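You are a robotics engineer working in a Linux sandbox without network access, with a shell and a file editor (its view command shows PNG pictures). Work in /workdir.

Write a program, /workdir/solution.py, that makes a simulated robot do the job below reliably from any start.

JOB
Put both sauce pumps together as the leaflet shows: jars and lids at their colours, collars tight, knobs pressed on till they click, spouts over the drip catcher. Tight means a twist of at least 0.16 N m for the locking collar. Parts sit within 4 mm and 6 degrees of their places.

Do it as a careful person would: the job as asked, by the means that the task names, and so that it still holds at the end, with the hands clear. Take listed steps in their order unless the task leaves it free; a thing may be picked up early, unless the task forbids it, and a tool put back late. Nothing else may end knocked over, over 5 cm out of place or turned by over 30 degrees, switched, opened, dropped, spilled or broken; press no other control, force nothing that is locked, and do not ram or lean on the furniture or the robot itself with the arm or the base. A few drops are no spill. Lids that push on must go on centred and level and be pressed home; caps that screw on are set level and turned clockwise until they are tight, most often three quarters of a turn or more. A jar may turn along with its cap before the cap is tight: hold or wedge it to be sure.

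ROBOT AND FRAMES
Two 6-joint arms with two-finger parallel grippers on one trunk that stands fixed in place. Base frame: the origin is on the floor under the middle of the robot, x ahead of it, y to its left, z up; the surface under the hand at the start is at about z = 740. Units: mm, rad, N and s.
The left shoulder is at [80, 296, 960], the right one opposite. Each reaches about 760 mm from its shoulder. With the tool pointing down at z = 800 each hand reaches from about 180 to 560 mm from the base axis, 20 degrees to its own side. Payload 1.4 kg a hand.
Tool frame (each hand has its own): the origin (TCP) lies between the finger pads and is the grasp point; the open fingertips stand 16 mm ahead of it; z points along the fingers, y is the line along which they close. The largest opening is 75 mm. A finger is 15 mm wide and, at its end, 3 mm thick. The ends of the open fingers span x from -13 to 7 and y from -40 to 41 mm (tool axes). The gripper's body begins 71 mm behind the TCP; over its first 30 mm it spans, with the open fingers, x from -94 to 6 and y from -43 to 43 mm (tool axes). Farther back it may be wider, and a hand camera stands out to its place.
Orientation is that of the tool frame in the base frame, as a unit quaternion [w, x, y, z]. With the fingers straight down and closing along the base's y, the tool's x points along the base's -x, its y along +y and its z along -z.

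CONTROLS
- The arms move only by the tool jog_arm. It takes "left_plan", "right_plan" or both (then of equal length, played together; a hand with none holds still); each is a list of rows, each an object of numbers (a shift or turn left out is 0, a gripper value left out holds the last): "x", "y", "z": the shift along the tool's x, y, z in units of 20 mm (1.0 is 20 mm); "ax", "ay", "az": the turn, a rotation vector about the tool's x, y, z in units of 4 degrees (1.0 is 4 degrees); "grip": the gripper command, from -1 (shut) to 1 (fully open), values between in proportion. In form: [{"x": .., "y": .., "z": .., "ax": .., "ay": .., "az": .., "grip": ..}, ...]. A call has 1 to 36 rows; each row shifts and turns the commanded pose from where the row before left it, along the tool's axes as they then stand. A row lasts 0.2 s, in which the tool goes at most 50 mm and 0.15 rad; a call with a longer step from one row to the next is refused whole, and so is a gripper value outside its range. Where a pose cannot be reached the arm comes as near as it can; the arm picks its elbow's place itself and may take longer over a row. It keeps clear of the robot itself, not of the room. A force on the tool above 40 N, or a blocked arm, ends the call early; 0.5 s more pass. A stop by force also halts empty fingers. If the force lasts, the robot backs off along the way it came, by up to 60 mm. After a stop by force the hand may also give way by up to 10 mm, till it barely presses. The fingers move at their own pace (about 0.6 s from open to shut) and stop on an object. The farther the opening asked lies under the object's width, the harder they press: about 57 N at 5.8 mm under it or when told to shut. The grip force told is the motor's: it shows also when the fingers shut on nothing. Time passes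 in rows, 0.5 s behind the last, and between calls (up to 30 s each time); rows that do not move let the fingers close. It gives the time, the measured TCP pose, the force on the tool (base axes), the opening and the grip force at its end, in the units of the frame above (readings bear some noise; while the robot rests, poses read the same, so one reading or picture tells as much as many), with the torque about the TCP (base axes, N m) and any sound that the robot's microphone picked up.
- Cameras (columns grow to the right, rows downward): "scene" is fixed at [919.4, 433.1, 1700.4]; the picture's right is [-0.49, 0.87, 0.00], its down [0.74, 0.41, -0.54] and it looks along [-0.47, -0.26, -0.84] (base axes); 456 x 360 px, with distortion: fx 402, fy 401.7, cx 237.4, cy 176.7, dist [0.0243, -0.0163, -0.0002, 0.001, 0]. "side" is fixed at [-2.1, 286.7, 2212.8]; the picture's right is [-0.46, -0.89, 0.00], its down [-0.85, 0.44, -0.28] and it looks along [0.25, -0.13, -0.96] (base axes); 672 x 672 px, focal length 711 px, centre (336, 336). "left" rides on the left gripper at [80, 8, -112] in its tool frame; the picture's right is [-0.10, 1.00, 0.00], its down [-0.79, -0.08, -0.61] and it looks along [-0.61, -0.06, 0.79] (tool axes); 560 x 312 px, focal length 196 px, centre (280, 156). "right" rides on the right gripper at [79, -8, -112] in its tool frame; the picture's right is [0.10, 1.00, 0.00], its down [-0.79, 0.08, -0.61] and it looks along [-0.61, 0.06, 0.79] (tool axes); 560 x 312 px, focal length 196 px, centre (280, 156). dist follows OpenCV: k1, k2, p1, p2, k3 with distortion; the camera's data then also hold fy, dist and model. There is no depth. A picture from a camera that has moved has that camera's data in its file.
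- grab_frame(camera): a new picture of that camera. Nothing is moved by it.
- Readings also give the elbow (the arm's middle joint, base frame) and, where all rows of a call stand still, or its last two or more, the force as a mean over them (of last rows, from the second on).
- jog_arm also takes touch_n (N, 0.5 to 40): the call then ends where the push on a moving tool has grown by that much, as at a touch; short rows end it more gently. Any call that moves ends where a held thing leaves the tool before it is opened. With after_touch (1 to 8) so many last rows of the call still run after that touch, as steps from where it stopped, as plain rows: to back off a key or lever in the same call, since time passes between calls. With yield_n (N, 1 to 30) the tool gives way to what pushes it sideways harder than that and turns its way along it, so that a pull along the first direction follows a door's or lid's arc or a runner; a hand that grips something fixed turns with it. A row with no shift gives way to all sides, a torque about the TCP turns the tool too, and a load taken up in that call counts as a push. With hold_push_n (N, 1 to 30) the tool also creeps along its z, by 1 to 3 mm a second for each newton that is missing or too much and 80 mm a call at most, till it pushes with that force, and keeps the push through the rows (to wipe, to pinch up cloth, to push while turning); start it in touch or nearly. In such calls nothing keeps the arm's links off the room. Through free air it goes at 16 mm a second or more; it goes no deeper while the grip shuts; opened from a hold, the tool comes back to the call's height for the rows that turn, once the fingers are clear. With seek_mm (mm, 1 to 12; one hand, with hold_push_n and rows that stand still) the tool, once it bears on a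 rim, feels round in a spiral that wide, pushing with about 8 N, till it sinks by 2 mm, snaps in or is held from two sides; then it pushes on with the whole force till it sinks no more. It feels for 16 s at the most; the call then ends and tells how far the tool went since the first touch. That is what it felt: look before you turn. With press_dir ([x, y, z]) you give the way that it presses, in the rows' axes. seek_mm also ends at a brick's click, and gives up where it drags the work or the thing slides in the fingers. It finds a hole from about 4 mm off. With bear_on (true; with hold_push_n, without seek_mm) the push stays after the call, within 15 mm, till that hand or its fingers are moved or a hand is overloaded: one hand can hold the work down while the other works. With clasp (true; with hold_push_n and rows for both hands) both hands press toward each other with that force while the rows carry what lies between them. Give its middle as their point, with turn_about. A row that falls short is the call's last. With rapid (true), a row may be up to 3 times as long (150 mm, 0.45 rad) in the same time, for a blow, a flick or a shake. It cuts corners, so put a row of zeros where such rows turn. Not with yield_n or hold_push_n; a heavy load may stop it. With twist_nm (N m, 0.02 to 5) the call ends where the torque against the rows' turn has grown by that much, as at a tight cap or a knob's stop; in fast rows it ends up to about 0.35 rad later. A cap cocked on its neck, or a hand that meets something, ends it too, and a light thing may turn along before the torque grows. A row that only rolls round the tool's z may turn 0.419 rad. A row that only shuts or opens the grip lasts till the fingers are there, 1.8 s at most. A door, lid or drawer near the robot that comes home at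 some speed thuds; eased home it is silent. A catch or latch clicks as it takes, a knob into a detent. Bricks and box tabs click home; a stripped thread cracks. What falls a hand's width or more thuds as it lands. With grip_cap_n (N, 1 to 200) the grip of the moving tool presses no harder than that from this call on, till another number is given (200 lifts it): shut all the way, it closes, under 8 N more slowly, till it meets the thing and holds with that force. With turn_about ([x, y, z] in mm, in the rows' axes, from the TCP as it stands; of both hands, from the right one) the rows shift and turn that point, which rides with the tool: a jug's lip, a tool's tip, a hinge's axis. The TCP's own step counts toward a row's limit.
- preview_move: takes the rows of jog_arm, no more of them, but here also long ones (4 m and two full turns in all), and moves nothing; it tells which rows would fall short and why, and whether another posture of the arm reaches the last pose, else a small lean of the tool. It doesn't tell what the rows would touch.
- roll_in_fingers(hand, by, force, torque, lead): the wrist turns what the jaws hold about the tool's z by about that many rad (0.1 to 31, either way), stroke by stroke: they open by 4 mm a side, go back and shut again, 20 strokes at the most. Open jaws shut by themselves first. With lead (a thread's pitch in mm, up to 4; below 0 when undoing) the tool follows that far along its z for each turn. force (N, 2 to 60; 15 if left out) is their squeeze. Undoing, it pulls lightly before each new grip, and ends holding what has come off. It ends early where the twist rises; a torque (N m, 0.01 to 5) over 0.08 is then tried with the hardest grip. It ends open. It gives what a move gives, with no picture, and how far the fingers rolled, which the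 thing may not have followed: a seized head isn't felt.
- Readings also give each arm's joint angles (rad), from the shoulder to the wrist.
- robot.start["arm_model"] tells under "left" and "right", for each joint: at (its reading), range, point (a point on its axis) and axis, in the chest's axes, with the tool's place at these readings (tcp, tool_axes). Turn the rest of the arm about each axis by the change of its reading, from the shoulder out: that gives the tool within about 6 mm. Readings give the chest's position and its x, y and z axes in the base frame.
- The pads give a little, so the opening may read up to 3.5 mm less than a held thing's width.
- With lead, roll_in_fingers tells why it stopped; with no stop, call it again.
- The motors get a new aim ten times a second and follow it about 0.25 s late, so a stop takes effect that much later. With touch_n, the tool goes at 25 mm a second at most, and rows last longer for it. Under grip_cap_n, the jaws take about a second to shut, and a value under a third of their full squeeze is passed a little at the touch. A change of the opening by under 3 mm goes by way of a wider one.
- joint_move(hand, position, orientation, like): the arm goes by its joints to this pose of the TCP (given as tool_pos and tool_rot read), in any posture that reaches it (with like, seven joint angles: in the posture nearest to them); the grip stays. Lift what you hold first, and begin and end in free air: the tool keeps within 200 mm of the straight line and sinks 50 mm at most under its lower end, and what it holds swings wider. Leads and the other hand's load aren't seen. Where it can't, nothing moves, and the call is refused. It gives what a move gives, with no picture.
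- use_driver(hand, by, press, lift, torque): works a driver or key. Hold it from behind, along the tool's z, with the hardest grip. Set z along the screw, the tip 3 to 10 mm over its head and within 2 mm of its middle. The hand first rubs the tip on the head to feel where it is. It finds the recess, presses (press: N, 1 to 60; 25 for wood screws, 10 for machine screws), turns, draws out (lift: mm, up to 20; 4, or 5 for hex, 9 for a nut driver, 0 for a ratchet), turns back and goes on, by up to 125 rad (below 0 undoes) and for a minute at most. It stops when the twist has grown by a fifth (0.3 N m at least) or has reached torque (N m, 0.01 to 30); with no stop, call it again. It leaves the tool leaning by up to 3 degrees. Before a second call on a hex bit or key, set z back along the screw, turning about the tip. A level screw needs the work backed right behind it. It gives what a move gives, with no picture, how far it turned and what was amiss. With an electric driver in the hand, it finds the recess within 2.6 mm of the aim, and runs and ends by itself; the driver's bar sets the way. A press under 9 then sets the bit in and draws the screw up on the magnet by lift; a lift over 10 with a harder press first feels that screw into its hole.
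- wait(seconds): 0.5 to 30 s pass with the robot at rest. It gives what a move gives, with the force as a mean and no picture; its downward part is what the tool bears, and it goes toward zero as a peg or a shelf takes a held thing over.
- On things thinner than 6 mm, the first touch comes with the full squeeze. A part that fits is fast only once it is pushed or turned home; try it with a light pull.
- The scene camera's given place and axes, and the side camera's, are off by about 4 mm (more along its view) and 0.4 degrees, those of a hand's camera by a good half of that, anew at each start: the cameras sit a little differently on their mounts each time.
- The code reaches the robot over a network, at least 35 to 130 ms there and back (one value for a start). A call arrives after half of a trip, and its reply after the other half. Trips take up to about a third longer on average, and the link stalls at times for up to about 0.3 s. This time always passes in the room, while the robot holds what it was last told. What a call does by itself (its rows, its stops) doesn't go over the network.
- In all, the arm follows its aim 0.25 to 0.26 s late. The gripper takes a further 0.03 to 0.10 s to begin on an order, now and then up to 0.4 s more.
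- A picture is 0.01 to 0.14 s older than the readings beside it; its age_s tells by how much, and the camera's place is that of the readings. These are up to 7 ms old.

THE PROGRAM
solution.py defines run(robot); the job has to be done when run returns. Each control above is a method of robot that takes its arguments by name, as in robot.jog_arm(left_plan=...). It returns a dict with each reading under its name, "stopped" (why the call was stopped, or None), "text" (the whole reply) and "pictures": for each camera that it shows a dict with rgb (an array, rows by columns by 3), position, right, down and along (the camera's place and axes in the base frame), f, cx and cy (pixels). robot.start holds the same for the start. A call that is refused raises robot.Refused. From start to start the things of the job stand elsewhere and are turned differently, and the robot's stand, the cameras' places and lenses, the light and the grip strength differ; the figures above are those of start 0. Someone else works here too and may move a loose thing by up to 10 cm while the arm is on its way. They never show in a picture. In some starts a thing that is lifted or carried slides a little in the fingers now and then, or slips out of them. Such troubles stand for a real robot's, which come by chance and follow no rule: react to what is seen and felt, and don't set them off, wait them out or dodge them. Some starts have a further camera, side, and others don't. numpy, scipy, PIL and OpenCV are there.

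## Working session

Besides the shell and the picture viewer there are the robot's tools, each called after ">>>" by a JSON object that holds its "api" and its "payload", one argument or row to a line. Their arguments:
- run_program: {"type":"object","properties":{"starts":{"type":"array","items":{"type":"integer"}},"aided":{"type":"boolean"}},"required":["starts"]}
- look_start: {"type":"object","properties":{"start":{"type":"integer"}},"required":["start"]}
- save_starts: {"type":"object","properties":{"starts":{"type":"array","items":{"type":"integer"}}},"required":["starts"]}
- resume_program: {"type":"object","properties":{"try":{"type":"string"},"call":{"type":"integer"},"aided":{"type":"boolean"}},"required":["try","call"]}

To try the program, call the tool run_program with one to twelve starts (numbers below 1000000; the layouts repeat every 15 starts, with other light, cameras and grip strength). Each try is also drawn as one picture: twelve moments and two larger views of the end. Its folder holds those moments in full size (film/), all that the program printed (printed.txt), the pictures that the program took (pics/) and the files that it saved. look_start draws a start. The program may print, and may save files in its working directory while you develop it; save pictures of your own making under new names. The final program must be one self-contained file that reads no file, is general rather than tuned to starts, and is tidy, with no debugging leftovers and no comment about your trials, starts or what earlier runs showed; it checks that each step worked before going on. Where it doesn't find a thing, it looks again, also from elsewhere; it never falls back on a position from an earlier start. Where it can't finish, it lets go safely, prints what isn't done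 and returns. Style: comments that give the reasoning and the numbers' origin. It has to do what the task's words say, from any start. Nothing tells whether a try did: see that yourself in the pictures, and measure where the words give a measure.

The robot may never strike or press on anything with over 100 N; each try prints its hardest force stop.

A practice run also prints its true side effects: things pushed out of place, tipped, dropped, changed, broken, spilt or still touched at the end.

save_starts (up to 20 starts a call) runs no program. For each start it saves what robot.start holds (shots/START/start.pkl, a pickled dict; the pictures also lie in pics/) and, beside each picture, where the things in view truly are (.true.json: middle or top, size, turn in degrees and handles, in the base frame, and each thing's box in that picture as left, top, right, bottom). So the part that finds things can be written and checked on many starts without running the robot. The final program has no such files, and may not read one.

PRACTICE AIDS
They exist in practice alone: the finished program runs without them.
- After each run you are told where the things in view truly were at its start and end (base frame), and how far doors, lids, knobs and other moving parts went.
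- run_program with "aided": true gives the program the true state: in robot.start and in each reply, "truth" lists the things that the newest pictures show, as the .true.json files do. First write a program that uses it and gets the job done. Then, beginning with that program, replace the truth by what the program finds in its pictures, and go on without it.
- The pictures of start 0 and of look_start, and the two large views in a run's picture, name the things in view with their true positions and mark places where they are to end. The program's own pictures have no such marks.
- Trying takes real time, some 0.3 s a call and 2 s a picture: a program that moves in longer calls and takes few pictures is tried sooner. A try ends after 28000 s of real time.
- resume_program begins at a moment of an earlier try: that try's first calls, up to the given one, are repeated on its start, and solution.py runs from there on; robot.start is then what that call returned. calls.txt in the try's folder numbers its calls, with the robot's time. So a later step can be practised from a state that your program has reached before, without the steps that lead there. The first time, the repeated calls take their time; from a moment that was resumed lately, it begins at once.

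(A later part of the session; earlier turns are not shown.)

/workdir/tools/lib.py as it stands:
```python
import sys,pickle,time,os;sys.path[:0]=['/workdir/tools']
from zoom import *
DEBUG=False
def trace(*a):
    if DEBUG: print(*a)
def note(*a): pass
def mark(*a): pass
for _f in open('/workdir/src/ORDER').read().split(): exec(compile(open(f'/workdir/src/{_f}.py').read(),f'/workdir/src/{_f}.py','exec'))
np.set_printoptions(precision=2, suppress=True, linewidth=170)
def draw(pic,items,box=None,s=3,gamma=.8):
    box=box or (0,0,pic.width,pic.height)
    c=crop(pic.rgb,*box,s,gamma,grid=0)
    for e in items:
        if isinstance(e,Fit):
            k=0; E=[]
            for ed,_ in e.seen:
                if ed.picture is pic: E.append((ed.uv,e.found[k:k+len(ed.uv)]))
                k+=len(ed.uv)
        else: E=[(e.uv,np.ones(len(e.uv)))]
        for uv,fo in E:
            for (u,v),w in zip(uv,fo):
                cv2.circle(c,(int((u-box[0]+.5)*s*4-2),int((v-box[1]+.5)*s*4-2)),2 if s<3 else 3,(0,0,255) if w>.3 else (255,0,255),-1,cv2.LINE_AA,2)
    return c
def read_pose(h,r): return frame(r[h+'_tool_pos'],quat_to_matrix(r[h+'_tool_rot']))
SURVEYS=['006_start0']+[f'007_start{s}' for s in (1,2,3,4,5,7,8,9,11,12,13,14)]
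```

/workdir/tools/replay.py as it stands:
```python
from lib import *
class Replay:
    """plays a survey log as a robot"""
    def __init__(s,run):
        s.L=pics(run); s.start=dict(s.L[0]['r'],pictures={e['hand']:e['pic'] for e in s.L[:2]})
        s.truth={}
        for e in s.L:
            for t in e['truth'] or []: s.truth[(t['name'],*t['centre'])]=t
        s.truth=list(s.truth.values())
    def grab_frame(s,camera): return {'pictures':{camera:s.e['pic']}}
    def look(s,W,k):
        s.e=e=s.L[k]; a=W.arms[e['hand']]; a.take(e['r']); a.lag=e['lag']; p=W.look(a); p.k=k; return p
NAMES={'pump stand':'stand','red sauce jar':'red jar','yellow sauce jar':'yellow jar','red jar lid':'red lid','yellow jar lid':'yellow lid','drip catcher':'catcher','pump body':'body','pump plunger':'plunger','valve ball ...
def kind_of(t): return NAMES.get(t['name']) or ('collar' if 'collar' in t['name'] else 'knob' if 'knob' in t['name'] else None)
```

```bash
cd /workdir; cat src/job.py src/seats.py src/grips.py src/parts.py
```

```text
# ---------------------------------------------------------------- the job

class Job(Worker):
    """Works down the leaflet. What is to be done next is always read from how things stand, so that after a mishap
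    the hands are freed, the table is looked over if need be, and the work simply goes on."""

    def __init__(self, robot):
        super().__init__(robot)
        self.in_doubt, self.sited = True, False

    def to_do(self):
        """The leaflet's steps that are still open, as a part's name, its pump's colour and its parent, if that is in place."""
        def on(parent, name):
            return next((t for t in self.world.named(name) if parent and t.parent is parent), None)

        stand = next(iter(self.world.named('stand')), None)
        steps = [] if on(stand, 'catcher') else [('catcher', '', stand)]
        for part in ('jar', 'body', 'lid', 'ball', 'spring', 'plunger', 'collar', 'knob', 'spout'):
            for colour in ('red', 'yellow'):
                jar = on(stand, colour + ' jar')
                body = on(jar, 'body')
                name = f'{colour} {part}' if part in ('jar', 'lid') else part
                parent = {'jar': stand, 'body': jar, 'knob': on(body, 'plunger')}.get(part, body)
                if not on(parent, name) or part == 'collar' and not on(parent, name).tight:
                    steps.append((name, colour, parent))
        return steps

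    def site_stand(self, stand):
        goal, in_way = stand_site(self.world)
        if in_way:
            self.planner.kept_free = [between(stand.T, goal, k / 3) for k in range(4)]
            return self.bring(in_way[0], None)
        self.planner.kept_free = []
        if (goal != stand.T).any():
            self.draw_stand(goal)
        self.sited = True

    def advance(self):
        self.trying = None
        self.free_hands()
        if self.in_doubt:
            self.survey()
            self.in_doubt = False
            return
        name, colour, parent = self.to_do()[0]
        parts = [t for t in self.world.named(name) if t.parent in (None, parent)]
        if not parts or not parent:
            self.in_doubt = True
            raise Trouble(f'no {name if parent else "stand"} is to be seen')
        if not self.sited:
            return self.site_stand(parent)
        seat = seat_for(name, parent, self.world.red_side * (1 if colour == 'red' else -1))
        part = min(parts, key=lambda t: (not t.parent, np.linalg.norm((t.T - parent.T @ seat.local)[:2, 3])))
        if part.parent:
            self.screw(part)
        else:
            self.bring(part, seat)

    def do(self):
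        mishaps = []
        for _ in range(120):
            if not self.to_do() or len(mishaps) > 20:
                break
            try:
                self.advance()
            except Trouble as trouble:
                note('TROUBLE', trouble)
                mishaps.append(str(trouble))
                if self.trying:
                    self.trying[0].failures.append(self.trying[1])
                if isinstance(trouble, Lost):
                    self.world.lose(trouble.thing)
                    self.in_doubt = True
            mark(self)
        for arm in self.world.arms.values():
            self.park(arm)
        if self.to_do():
            print('Not done:', ', '.join(f'{name} ({colour})' if colour else name for name, colour, _ in self.to_do()) + ';', mishaps[-1])


def run(robot):
    Job(robot).do()


# ---------------------------------------------------------------- where each part belongs

class Seat:
    """A part's place in the frame of its parent. The part is let go at the pose local, to which it comes straight
    down from entry mm higher, and ends drop mm lower. It has play mm of room to each side."""

    def __init__(self, parent, local, entry, play, drop=0.0, upright=False):
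        self.parent, self.local, self.entry, self.play, self.drop, self.upright = parent, local, entry, play, drop, upright

    def place(self):
        return Place([self.parent.T @ self.local], self.entry + 15, upright=self.upright)


def in_barrel(z):
    return frame((0, BARREL_Y, z))


def seat_for(name, parent, side):
    return {'jar': lambda: Seat(parent, frame((side * POCKET_X, POCKET_Y, POCKET_FLOOR)), 42, 1.5),
            'catcher': lambda: Seat(parent, frame((0, TRAY_Y, TRAY_FLOOR)), 6, 2.5),
            'body': lambda: Seat(parent, lifted(3), 82, 1.2),
            'lid': lambda: Seat(parent, lifted(82), 22, 0.6),
            'ball': lambda: Seat(parent, in_barrel(115.5), 0, 3.0, drop=100.5),
            'spring': lambda: Seat(parent, in_barrel(108), 18.5, 0.6, drop=60.5),
            'plunger': lambda: Seat(parent, in_barrel(70.5), 33.5, 0.4),
            'collar': lambda: Seat(parent, in_barrel(96), 62, 0.6, upright=True),
            'knob': lambda: Seat(parent, lifted(78), 11, 0.4),
            'spout': lambda: Seat(parent, frame((0, RISER_Y, 68.3)), 24, 0.4)}[name.split()[-1]]()


def stand_site(world):
    """Where the stand is best worked on, and the parts in its way. A collar can only be screwed on with the fingers
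    straight down, which the left arm manages up to 430 mm from its axis; the nearer the right arm is as well, the
    fewer small parts have to be passed over. So the stand is drawn along the gap between the mats."""
    stand = world.named('stand')[0]
    loose = [t for t in world.things if t.name not in FIXED + ('stand',) and not t.parent]
    corners = np.array([(x, y, 0) for x in (-95, 95) for y in (-93.5, 93.5)])
    rim = np.vstack([spread(corners[a], corners[b], 20) for a, b in ((0, 1), (1, 3), (3, 2), (2, 0))] + [corners])
    options = []
    for shift in np.mgrid[-250:60:10.0, -100:101:10.0, 0:1].reshape(3, -1).T:
        T = shifted(stand.T, shift)
        edge = apply(T, rim * 1.09)[:, :2]
        if shift.any() and (world.ground(edge).max() > TABLE or not world.on_table(edge, -9).all() or edge[:, 0].min() < 185):
            continue
        barrels = apply(T, [(s * POCKET_X, POCKET_Y + BARREL_Y, 0) for s in (-1, 1)])
        left, right = [np.linalg.norm((barrels - arm_base(hand))[:, :2], axis=1).max() for hand in SIDE]
        options.append(((max(left - 420, 0) / 30) ** 2 + (max(right - 450, 0) / 150) ** 2 + 0.5 * shift.any(), T))
    best = (np.inf,)
    for cost, T in sorted(options, key=lambda o: o[0]):
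        if cost < best[0]:
            way = [between(stand.T, T, part) for part in (0.2, 0.4, 0.6, 0.8, 1)]
            near = [t for t in loose if np.linalg.norm(t.T[:2, 3] - way[2][:2, 3]) < 400 and (T != stand.T).any()]
            room = {t: min(STAND.distance(apply(inv(U) @ t.T, t.kind.cloud[::4])).min() for U in way) for t in near}
            now = {t: STAND.distance(apply(inv(stand.T) @ t.T, t.kind.cloud[::4])).min() for t in near}
            in_way = [t for t in near if room[t] < min(22, now[t] - 1)]
            best = min(best, (cost + 0.7 * len(in_way), T, in_way), key=lambda o: o[0])
    return best[1:]


# ---------------------------------------------------------------- how each part can be held

X_AXIS, Y_AXIS = np.eye(3)[:2]
PITCHES = np.arange(-22, 22) * 90 / 11  # these steps take in 33 degrees, the most that the hand can lean at table level
# Where on the pads a part may lie, as x, z and a cost: low parts can only be had by the tips, or by one corner.
DEEP, MIDWAY = [(-3, 2, 0)], [(-3, 5, 0), (-2, 9, 0.15), (-8, 9, 0.25)]
BY_TIPS = [(-2, 9, 0), (-2, 11, 0.15), (-8, 9.5, 0.2), (2, 11, 0.25), (-8, 11, 0.4), (3, 12.3, 0.7)]


def hold(point, axis, width, pads, spare=18.0, cost=0.0):
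    """Grips that close along the axis on the point, coming from all round; they open by spare mm over the width."""
    start = unit(np.cross(axis, Y_AXIS)) if abs(axis[2]) > 0.9 else -UP
    for y in (np.array(axis, float), -np.array(axis, float)):
        for angle in PITCHES:
            z = rot(y * math.radians(angle)) @ start
            for x, depth, extra in pads:
                T = frame(point, np.array([np.cross(y, z), y, z]).T) @ frame((-x, 0, -depth))
                yield T, width, min(width + spare, 75.0), cost + extra


def spins(step=20):
    return [frame(R=rot_z(a)) for a in range(0, 360, step)]


class Grips:
    """The grips of a kind in which the hand touches the part with its pads alone, as tool poses in the part's frame,
    and the turns after which the part is as it was."""

    def __init__(self, name, turns, *holds):
        shape, rests, usable = KINDS[name].shape, [rest for rest, _ in KINDS[name].rests + KINDS[name].falls], []
        ups = np.array([(rest @ turn)[2, :3] for rest in [LEVEL] + rests for turn in turns])
        for T, width, opening, cost in (grip for grips in holds for grip in grips):
            if (ups @ T[:3, 2]).min() > -0.2:
                continue  # it would come from below, however the part lies
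            shut, wide = hand_points(width), hand_points(opening)
            points = np.vstack([shut - [0, 0, 0, 0.8]] + [wide - [0, 0, back, 0] for back in (0, 12, 30)])
            p = apply(T, points[:, :3])
            near = np.linalg.norm(p - shape.middle, axis=1) < shape.radius + points[:, 3]
            if (shape.distance(p[near]) >= points[near, 3]).all():
                usable.append((T, width, opening, cost))
        self.tools, self.widths, self.openings, self.costs = map(np.array, zip(*usable))
        self.turns = np.array(turns)
        # Which of them can take the part from level ground, or leave it there.
        heights = np.array([(rest @ turn)[2] for rest in rests for turn in turns]) @ self.tools
        self.grounded = ((heights[..., :3] @ HAND_CORNERS[:, :3].T + heights[..., 3:] - HAND_CORNERS[:, 3]).min(2) > -2).any(1)


def all_grips():
    grips = {
        'stand': Grips('stand', [LEVEL], *[hold((0, y, 39), X_AXIS, 43.4, DEEP, cost=abs(y - 20) / 40) for y in (20, 0, 45)]),
        # In its tray the catcher is too close to the stand's wall for a finger, so it is pinched by its own wall.
        'catcher': Grips('catcher', spins(180), hold((0, 0, 11), Y_AXIS, 49.2, BY_TIPS[:3], 22),
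                         *[hold((x, -23.6, 15), Y_AXIS, 2.0, BY_TIPS[:3], 16, 0.1 + abs(x) / 100) for x in (0, -40, 40)],
                         hold((78.5, 0, 15), X_AXIS, 2.0, BY_TIPS[:3], 16, 0.8)),
        'body': Grips('body', [LEVEL], *[hold((0, y, z), rot_z(a)[:, 0], width, MIDWAY[:1], 22, cost) for a in range(0, 180, 15)
                                         for y, z, width, cost in ((BARREL_Y, 97, 29.6, 0), (RISER_Y, 82, 19, 0.6))]),
        'plunger': Grips('plunger', spins(), hold((0, 0, 74), Y_AXIS, 9.8, MIDWAY[:1], 22),
                         *[hold((0, 0, z), Y_AXIS, 9.8, BY_TIPS, 22, 0.5) for z in (28, 56, 76)]),
        # A ball has one way of being held; it is the ball that may be turned any way.
        'ball': Grips('ball', [spin @ frame(R=rot_y(a)) for spin in spins(10) for a in PITCHES[17:30]],
                      [grip for grip in hold((0, 0, 0), Y_AXIS, 13.8, BY_TIPS, 16) if grip[0][2, 2] < -0.999 and grip[0][1, 1] > 0]),
        'spring': Grips('spring', [spin @ flip for spin in spins() for flip in (LEVEL, frame(R=rot_x(180)))],
                        [grip for grip in hold((0, 0, 12), Y_AXIS, 20.2, MIDWAY) if grip[0][2, 2] < 0.01 and grip[0][1, 1] > 0]),
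        # A collar is screwed on by a roll about the tool's own axis.
        'collar': Grips('collar', spins(), hold((0, 0, 10.5), X_AXIS, 39.6, [(0, 8.5, 0), (-8, 9, 0.2), (2, 11, 0.4)])),
        'knob': Grips('knob', spins(), hold((0, 0, 18), X_AXIS, 30.4, MIDWAY + BY_TIPS[3:5]), hold((0, 0, 5), X_AXIS, 18, BY_TIPS, 16, 1.0)),
        # A spout lies on its side, and leans by 5 degrees on its flange. It is put in from above by its top tube, with
        # the hand leaning away from the knob, and to one side so that the nozzle does not hide the inlet from the camera.
        'spout': Grips('spout', [LEVEL], *[hold((0, 0, z), rot_z(a) @ Y_AXIS, width, BY_TIPS[:4], 16, cost + abs(a) / 20)
                                           for z, width, cost in ((11, 10.8, 0), (6, 10.8, 0.3), (26, 18, 0.8)) for a in (0, -12, 12)],
                       *[hold((0, y, 62), rot_y(a) @ UP, 11.8, BY_TIPS[1:], 18, 0.5) for y in (-27, -35, -43) for a in (-5, 5)],
                       [(frame((0, -26, 62), rot_y(side) @ rot_x(back) @ rot_z(90) @ DOWN) @ frame((3, 0, -4)), 11.8, 34, 0)
                        for side in (-25, 25) for back in (10, 17, 25, 33)])}
    jar = Grips('red jar', spins(180), *[hold((0, y, 71), X_AXIS, 53.4, DEEP, 20, abs(y) / 60) for y in (0, -25, 25)],
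                *[hold((x, 0, 76), X_AXIS, 2.4, MIDWAY[:1], 20, 2.0) for x in (-25.5, 25.5)],
                *[hold((0, y, 76), Y_AXIS, 2.4, MIDWAY[:1], 20, 2.4) for y in (-50.5, 50.5)],
                # For a jar that has fallen over; on its side it is too wide for the jaws, so an end wall is pinched.
                *[hold((x, y, 80), Y_AXIS, 2.4, BY_TIPS[:1], 20, 3.0) for x in (-12, -5, 5, 12) for y in (-50.5, 50.5)],
                *[hold((0, y, z), X_AXIS, 53.4, DEEP, 20, 3.0) for y, z in ((-32, 45), (32, 45), (-30, 18), (30, 18))])
    lid = Grips('red lid', [LEVEL], *[hold((0, y, 4.7), X_AXIS, 56, BY_TIPS[1:] + [(-2, 12.5, 0.3)], 17, abs(y) / 50) for y in (0, -15, 15)])
    return {**grips, 'red jar': jar, 'yellow jar': jar, 'red lid': lid, 'yellow lid': lid}


# ---------------------------------------------------------------- the parts

# Sizes were measured in close pictures. Each part's frame has its origin under its middle, z up, y to the back.
TABLE, MAT = 740.0, 8.0
POCKET_X, POCKET_Y, POCKET_FLOOR = 50.2, 31.3, 10.0
TRAY_Y, TRAY_FLOOR = -61.0, 7.0
BARREL_Y, RISER_Y = 20.0, -28.0


def outline_of(corners):
    return list(zip(corners, corners[1:] + corners[:1]))


STAND = Shape([prism(0, 31.55, 95, 61.95, 0, 52), prism(0, -61.95, 95, 31.55, 0, 13)],
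              [prism(s * POCKET_X, POCKET_Y, 28.5, 53.4, POCKET_FLOOR, 52) for s in (-1, 1)]
              + [prism(0, TRAY_Y, 82.5, 27.3, TRAY_FLOOR, 13)], step=3.1,
              lines=[line for s in (-1, 1) for line in outline_of(
                  [(s * x, -30.4, z) for x, z in ((20, 32.5), (80, 32.5), (80, 48), (20, 48))])])
JAR = Shape([prism(0, 0, 26.7, 51.7, 0, 85, 6.5)], [prism(0, 0, 24.3, 49.3, 3, 85, 5)], step=2.6)
LID = Shape([prism(0, 0, 28, 53, 0.5, 9)], [disc(0, BARREL_Y, 15.7, 0.5, 9), disc(0, RISER_Y, 10.1, 0.5, 9)], step=2.1)
BODY = Shape([prism(0, 0, 23, 48, 0, 7.3, 8), disc(0, BARREL_Y, 14.8, 7.3, 104), disc(0, RISER_Y, 9.5, 7.3, 92.3)],
             [disc(0, BARREL_Y, 10.8, 10, 104), disc(0, RISER_Y, 5.8, 60, 92.3)], step=2.1)
CATCHER = Shape([prism(0, 0, 79.5, 24.6, 0, 18, 7)], [prism(0, 0, 77.5, 22.6, 2, 18, 6)], step=2.6)
PLUNGER = Shape([disc(0, 0, 10.4, 0, 16), disc(0, 0, 4.9, 16, 89)], step=2.1)
BALL = Shape([], bars=[((0, 0, 0), (0, 0, 0), 6.9)], ball=6.9)
SPRING = Shape([disc(0, 0, 10.1, -22.2, 22.2)], step=1.6, slack=0.4,
               core=(np.array([(x, y, z) for x in (-7, 7) for y in (-7, 7) for z in np.linspace(-22, 22, 20)]), np.ones((80, 3)) / 3 ** 0.5))
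COLLAR = Shape([disc(0, 0, 19.9, 0, 18.7)], [disc(0, 0, 5.7, 15.5, 18.7), disc(0, 0, 15.5, 0, 15.5)], step=1.6)
KNOB = Shape([disc(0, 0, 9, 0, 13.5), disc(0, 0, 15.2, 13.5, 22.3)], step=1.6)
SPOUT_AXIS = np.array([(0, 0, 0), (0, 0, 34)] + [(0, -14 + 14 * math.cos(a), 48 + 14 * math.sin(a)) for a in np.linspace(0, math.pi / 2, 4)]
                      + [(0, -57 - 8 * math.sin(a), 54 + 8 * math.cos(a)) for a in np.linspace(0, math.pi / 2, 3)] + [(0, -65, 42)])
SPOUT_LEGS = list(zip(SPOUT_AXIS, SPOUT_AXIS[1:]))
SPOUT = Shape([disc(0, 0, 5.4, 0, 24), disc(0, 0, 9, 24, 28), disc(0, 0, 5.9, 28, 34), disc(0, -65, 5.9, 42, 54)],
              bars=[(a, b, 5.9) for a, b in SPOUT_LEGS[1:-1]], step=1.6,
              tube=(np.vstack([spread(a, b, 1.0) for a, b in SPOUT_LEGS]),
                    np.array([unit(b - a) for a, b in SPOUT_LEGS for _ in spread(a, b, 1.0)]), 5.7))
PLUNGER_HOLDERS = [(-116.7, 105.6), (-46.7, 105.6)]
SPOUT_HOLDERS = [(42.7, 116.6), (114.4, 116.6)]
# In the small mat's frame: the table as far as it is free, as left, right, front and back. It stands in a corner of
# the room, and a tray of cloths stands on its right end.
FREE_TABLE = (-887, 283, -199, 605)
SURROUNDINGS = np.array([prism(-1387, 0, 500, 2000, -800, 2000), prism(0, 1105, 2000, 500, -800, 2000), prism(483, -20, 200, 205, -800, 80)])
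LID_RAILS = [(105.5, -74.8), (105.5, 68.3)]
SMALL_MAT = Shape([prism(0, 0, 150, 150, 0, MAT)] + [disc(x, y, 14.4, MAT, 18.7) for x, y in PLUNGER_HOLDERS]
                  + [disc(x, -40, 6.7, MAT, 19.5) for x in (-116.4, -56.4)]
                  + [disc(x, y, 10, MAT, 33) for x, y in SPOUT_HOLDERS],
                  [disc(x, y, 5.8, 10, 33) for x, y in SPOUT_HOLDERS]
                  + [disc(x, y, 10.9, MAT, 18.7) for x, y in PLUNGER_HOLDERS], step=4.1)
LID_MAT = Shape([prism(0, 0, 150, 150, 0, MAT)]
                + [prism(x, y + s * 42.5, 36, 4, MAT, 19.5) for x, y in LID_RAILS for s in (-1, 1)], step=4.1)
LEAFLET = Shape([prism(0, 0, 210, 149.5, -2, 0)], step=8.0,
                lines=[((x, -142.5, 0), (x, 119.5, 0)) for x in (-101, 0, 101)] + [((-202, y, 0), (202, y, 0)) for y in (-55.5, 32, 119.5)])


class Kind:
    """What is known of a kind of part: how many there are, its tint, the poses in which it usually rests on level
    ground, and those in which it may land after a fall. With each pose goes the turn about the vertical after which
    it looks the same (0 if it is round)."""

    def __init__(self, name, count, shape, tint, rests, falls=(), round_=False, step=4.0, least_score=0.38):
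        self.name, self.count, self.shape, self.tint, self.rests, self.round = name, count, shape, tint, rests, round_
        self.cloud, self.step = shape.surface(step), step
        self.least_score = least_score  # the share of its edges that a picture has to show
        self.falls = [(lifted(-(self.cloud @ R[2]).min(), R), period) for R, period in falls]
        self.holders = {'plunger': PLUNGER_HOLDERS, 'spout': SPOUT_HOLDERS}.get(name, [])
        self.set_down = rests[:2 if name in ('spring', 'spout') else 1]
        # A spout that is held upright can't be laid flat; it is leant over as far as the hand goes, and let fall the rest.
        self.topples = [(lifted(5.5, rot_y(s * 58)), 360) for s in (-1, 1)] if name == 'spout' else []


def lifted(z, R=None):
    return frame((0, 0, z), R)


LEVEL, UPSIDE_DOWN = np.eye(4), rot_y(180)
FIXED = ('small mat', 'lid mat', 'leaflet')
KINDS = {k.name: k for k in [
    Kind('small mat', 1, SMALL_MAT, 'green', [(LEVEL, 360)]),
    Kind('lid mat', 1, LID_MAT, 'green', [(LEVEL, 360)]),
    Kind('leaflet', 1, LEAFLET, 'grey', [(lifted(142, rot_x(66)), 360)], step=10.0, least_score=0.3),
    *[Kind(colour + ' jar', 1, JAR, colour, [(LEVEL, 180)], [(rot_y(90), 360), (rot_x(90), 360), (UPSIDE_DOWN, 180)],
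           least_score=0.3) for colour in ('red', 'yellow')],
    *[Kind(colour + ' lid', 1, LID, colour, [(LEVEL, 360), (lifted(12), 360)]) for colour in ('red', 'yellow')],
    Kind('stand', 1, STAND, 'grey', [(LEVEL, 360)]),
    Kind('catcher', 1, CATCHER, 'dark', [(LEVEL, 180)], [(UPSIDE_DOWN, 180)], least_score=0.35),
    Kind('body', 2, BODY, 'grey', [(LEVEL, 360)], [(R, 360) for R in (rot_y(95), rot_y(-95), rot_x(97), rot_x(-98))], step=3.0),
    Kind('collar', 2, COLLAR, 'dark', [(LEVEL, 0)], [(UPSIDE_DOWN, 0), (rot_y(90), 360)], True, 3.0),
    Kind('knob', 2, KNOB, 'dark', [(LEVEL, 0)], [(UPSIDE_DOWN, 0), (rot_y(90), 360), (rot_y(65), 360)], True, 3.0),
    Kind('plunger', 2, PLUNGER, 'grey', [(LEVEL, 0)], [(rot_y(94.3), 360)], True, 3.0),
    Kind('spout', 2, SPOUT, 'grey', [(lifted(10.8, rot_y(s * 95)), 360) for s in (-1, 1)], step=3.0, least_score=0.35),
    Kind('spring', 2, SPRING, 'grey', [(lifted(22.5), 0), (lifted(10.4, rot_y(90)), 180)], (), True, 3.0, 0.32),
    Kind('ball', 2, BALL, 'grey', [(lifted(7), 0)], (), True, 3.0, 0.32)]}
```

```bash
cd /workdir; cat src/world.py; cat tools/plan2.py tools/two.sh
```

```text
# ---------------------------------------------------------------- where things are

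LIFT = 22.0  # mm by which a part is lifted off the ground, and out of the plungers' holders, before it is carried off


class Thing(Node):
    """A part in the room. While it is held, its pose is kept in the frame of that hand's tool."""

    def __init__(self, kind, T):
        super().__init__(T)
        self.kind, self.shape, self.name = kind, kind.shape, kind.name
        self.holder = None
        self.parent = None  # the part that it sits in or on, once it is in its place
        self.rise, self.tight = LIFT, False  # mm that it must go straight up to come free; whether it is screwed tight

    def pose(self):
        return self.T if self.holder is None else self.holder.pose() @ self.T


def own_axes(T, covariance):
    """A covariance given along the room's axes, along the axes of T."""
    A = adjoint(frame(R=T[:3, :3].T))
    return A @ covariance @ A.T


class World:
    """The arms, the things and the latest pictures, all tied together in one filter."""

    def __init__(self, robot):
        self.robot, self.filter = robot, Filter()
        self.arms = {hand: Arm(robot, hand) for hand in SIDE}
        self.things, self.pictures = [], []
        self.red_side = None  # the sign of the red pocket's x in the stand's frame
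        self.misses = []  # the kinds and places of things that were not there when a hand came for them
        for arm in self.arms.values():
            self.filter.put(arm, [], np.diag(ARM_SPREAD ** 2))
            self.filter.put(arm.mount, [], variances([2.3, 2.3, 3.0], 0.15))
            self.fit_mount(arm, Picture(robot.start['pictures'][arm.hand]))

    def other(self, arm):
        return next(a for a in self.arms.values() if a is not arm)

    def fit_mount(self, arm, picture):
        """The wide open fingers show where the camera sits."""
        fit = Fit([(picture, np.eye(4), [])], Fingers(arm.width), *self.filter.relation(arm.mount, ORIGIN))
        if fit.score > 0.55:
            self.filter.observe(arm.mount, ORIGIN, fit.T, fit.information, fit.pull)

    def tool_error(self, arm):
        """The terms of the tool pose's error. The wobble is forgotten as the arm leaves the posture it was seen in."""
        kept = np.ones(len(ARM_SPREAD))
        kept[WOBBLE] = math.exp(-np.linalg.norm(arm.q - arm.last_q) / 0.8)
        arm.error, arm.last_q = arm.error * kept, arm.q
        self.filter.put(arm, [(arm, np.diag(kept))], np.diag((1 - kept ** 2) * ARM_SPREAD ** 2))
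        return arm.sensitivity()

    def look(self, arm):
        picture = Picture(self.robot.grab_frame(camera=arm.hand)['pictures'][arm.hand])
        error = adjoint(inv(arm.mount.T)) @ self.tool_error(arm)
        picture.T, picture.arm = arm.pose() @ arm.mount.T, arm
        picture.covered = hand_mask(picture, arm.mount.T, arm.width)
        self.filter.put(picture, [(arm, error), (arm.mount, np.eye(6))], variances(0.15, 0.03))
        self.pictures.append(picture)
        return picture

    def forget_pictures(self):
        while self.pictures:
            self.filter.drop(self.pictures.pop())

    def add(self, kind, T, covariance):
        thing = Thing(kind, T)
        self.things.append(thing)
        self.filter.put(thing, [], covariance)
        return thing

    def remove(self, thing):
        self.things.remove(thing)
        self.filter.drop(thing)

    def put(self, thing, T, covariance, holder=None):
        """Starts afresh on a thing's pose: in the room, or in the frame of the holder's tool."""
        if thing.holder:
            thing.holder.held = None
        thing.T, thing.holder, thing.parent = T, holder, None
        if holder:
            holder.held = thing
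        self.filter.put(thing, [], self.spinless(thing.kind, covariance))

    def offer(self, thing):
        """A part that is held out at rest counts as a thing in the room, as well known as the hand that holds it."""
        arm = thing.holder
        error = adjoint(inv(thing.T)) @ self.tool_error(arm)
        thing.T, thing.holder = thing.pose(), None
        self.filter.put(thing, [(thing, np.eye(6)), (arm, error)], variances(0, 0))

    def lose(self, thing):
        self.misses.append((thing.kind, apply(thing.T, thing.shape.middle)))
        if not thing.parent and len(self.family(thing)) == 1:
            self.remove(thing)

    def move(self, thing, T, covariance):
        """The thing has been found at another place, with all that rides on it."""
        change = T @ inv(thing.T)
        for member in self.family(thing):
            member.T = change @ member.T
        self.loosen(thing, covariance)

    def tie(self, thing, parent, local, play):
        """The thing has that pose in its parent's frame, but for the play."""
        self.put(thing, parent.T @ local, play)
        self.filter.put(thing, [(parent, adjoint(inv(local)))], self.spinless(thing.kind, play))
        thing.parent = parent

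    def family(self, thing):
        """The thing and all that rides on it."""
        return [thing] + [t for child in self.things if child.parent is thing for t in self.family(child)]

    def loosen(self, thing, covariance):
        """The thing may have shifted by so much, and what rides on it along with it."""
        shove = Node(thing.T)
        self.filter.put(shove, [], self.spinless(thing.kind, covariance))
        for member in self.family(thing):
            self.filter.put(member, [(member, np.eye(6)), (shove, adjoint(inv(member.T) @ thing.T))], variances(0, 0))
        self.filter.drop(shove)

    def named(self, name):
        return [thing for thing in self.things if thing.name == name]

    def in_camera(self, picture, thing):
        return inv(picture.arm.mount.T) @ thing.T if thing.holder is picture.arm else inv(picture.T) @ thing.pose()

    def in_the_way(self, picture, shape, T, but=None):
        """The shapes and poses of the things that may hide a shape at T, all in the picture's frame."""
        middle, others = apply(T, shape.middle), []
        for other in self.things:
            U = self.in_camera(picture, other)
            if other is not but and bar_distance(apply(U, [other.shape.middle]), (0, 0, 0), middle, other.shape.radius)[0] < shape.radius:
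                others.append((other.shape, U))
        return others

    def fit(self, picture, thing):
        T, covariance = self.filter.relation(picture.arm.mount if thing.holder else picture, thing)
        return Fit([(picture, np.eye(4), self.in_the_way(picture, thing.shape, T, thing))], thing.shape, T, covariance)

    def accept(self, picture, thing, fit):
        self.filter.observe(picture.arm.mount if thing.holder else picture, thing, fit.T, fit.information, fit.pull)

    def study(self, picture, things=None):
        """Fits the things, the largest first, and takes in the good fits. Gives each thing's fit."""
        fits = {}
        for thing in sorted(self.things if things is None else things, key=lambda t: -t.shape.radius):
            if thing.holder in (None, picture.arm):
                fit = fits[thing] = self.fit(picture, thing)
                fit.good = fit.count > 20 and fit.score > thing.kind.least_score and fit.surprise < 5
                if fit.good:
                    self.accept(picture, thing, fit)
        return fits

    def mats(self):
        return [thing for thing in self.things if thing.kind.tint == 'green']

    def ground(self, xy):
        """Height of the table or mat at each of the places."""
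        z = np.full(len(xy), TABLE)
        for mat in self.mats():
            z[np.abs((xy - mat.T[:2, 3]) @ mat.T[:2, :2]).max(1) < 150] = TABLE + MAT
        return z

    def on_table(self, xy, margin):
        mat, (left, right, front, back) = self.mats()[0].T, FREE_TABLE
        local = (xy - mat[:2, 3]) @ mat[:2, :2]
        return ((local > [left + margin, front + margin]) & (local < [right - margin, back - margin])).all(-1)

    def underside(self, kind, T):
        """The ground's heights under the part's lowest points."""
        p = apply(T, kind.cloud)
        return self.ground(p[p[:, 2] < p[:, 2].min() + 6, :2])

    def grounded(self, kind, T):
        """A scanned pose, moved up or down if it has come to lie over other ground."""
        lowest = apply(T, kind.cloud)[:, 2].min()
        if lowest > TABLE + MAT + 3:
            return T
        return shifted(T, UP * (self.underside(kind, T).mean() - lowest))

    def resting(self, kind, T, mm, deg):
        """Covariance of a resting part's pose. It is level, unless it lies across the edge of a mat."""
        ground = np.hstack([self.underside(kind, shifted(T, (x, y, 0))) for x in (-mm, mm) for y in (-mm, mm)])
        rise, lean = (0.3, 0.15) if np.ptp(ground) == 0 else (0.7 * mm, deg)
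        if kind.name == 'spout':
            rise, lean = max(rise, 1.0), max(lean, 2.0)
        middle = frame(apply(T, kind.shape.middle))
        A = adjoint(inv(T) @ middle)
        return self.spinless(kind, A @ variances([mm, mm, rise], [lean, lean, deg]) @ A.T)

    @staticmethod
    def spinless(kind, covariance):
        """A round part's turn about its axis can't be seen and does not matter, so it is held fixed."""
        free = np.array([1, 1, 1, kind.name != 'ball', kind.name != 'ball', not kind.round], float)
        return covariance * np.outer(free, free) + variances(0.01, 0.01)
"""offline chain of plans on the detected layouts"""
from replay import *
import lib
def load(run):
    R=Replay(run); J=Job(R); d=pickle.load(open(f'/workdir/view/det_{run}.pkl','rb'))
    for n,T in d['things']:
        t=J.world.add(KINDS[n],T,variances(1,1))
        if n=='spout' and T[2,2]>.9: t.rise+=18
    J.world.red_side=-1; J.in_doubt=False
    return J
t0=time.time(); G=all_grips(); lib.all_grips=lambda:G
def tell(L,t,t1):
    A=t.T@L.first_turn@L.grip; B=L.goal@L.last_turn@L.grip
    return f"{L.hand[0].upper()}{tilt_of(A):.0f}/{tilt_of(B):.0f}"+(f"H{tilt_of(L.onward.goal@L.onward.last_turn@L.onward.grip):.0f}" if L.onward else '')+(f"w{L.width:.0f}" if t.name.split()[-1] in('jar','catcher','body') and L.width not in(53.4,29.6) else '')+(f"c{L.cost:.1f}" if L.cost>2.5 else '')+(f"[{time.time()-t1:.0f}s]" if time.time()-t1>4 else '')
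def chain(J,hook=None):
    W,P,out=J.world,J.planner,[]
    def bring(t,seat):
        if hook: hook(t,seat)
        t1=time.time(); start=Place([t.T],t.rise); L=P.leg(t,start,seat.place()) if seat else P.aside(t,start,t.kind.set_down)
        if not out or not out[-1].startswith(t.name.split()[-1]): out.append(t.name.split()[-1]+':')
        if L is None: out[-1]+=f'NONE{t.T[:2,3].round()} '
        else: out[-1]+=tell(L,t,t1)+' '; L=L.onward or L
        if L is None and not seat: W.remove(t)
        elif L is None or L.final: W.tie(t,seat.parent,lifted(-seat.drop)@seat.local,variances(1,1))
        else: t.T=L.goal; t.rise=LIFT
    def screw(c): c.tight=True; out.append('screw:%d'%(6*max(len(J.stroke(a,c.parent)) for a in W.arms.values())))
    def draw(goal):
        st=W.named('stand')[0]; L=P.leg(st,Place([st.T],0.),Place([goal],0.)); out.append(f'stand{st.T[:2,3].round()}->{goal[:2,3].round()}{bool(L and L.final)}'); st.T=goal
    J.bring,J.screw,J.draw_stand=bring,screw,draw
    for _ in range(70):
        if not J.to_do(): break
        try: J.advance()
        except Trouble as e:
            out.append(str(e)); n,c,p=J.to_do()[0]; J.in_doubt=False; W.add(KINDS[n],frame((400,-230,748)),variances(1,1))
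    return ' '.join(out)
if __name__=='__main__':
    print({k:len(g.tools) for k,g in G.items()},round(time.time()-t0))
    for i in eval(sys.argv[1]):
        t0=time.time(); print(SURVEYS[i],chain(load(SURVEYS[i])),round(time.time()-t0),flush=True)
cd /workdir/tools; (timeout 560 python3 $1 "range(0,13,2)" > /tmp/p0.txt 2>&1 & timeout 560 python3 $1 "range(1,13,2)" > /tmp/p1.txt 2>&1; wait); cat /tmp/p0.txt /tmp/p1.txt
```

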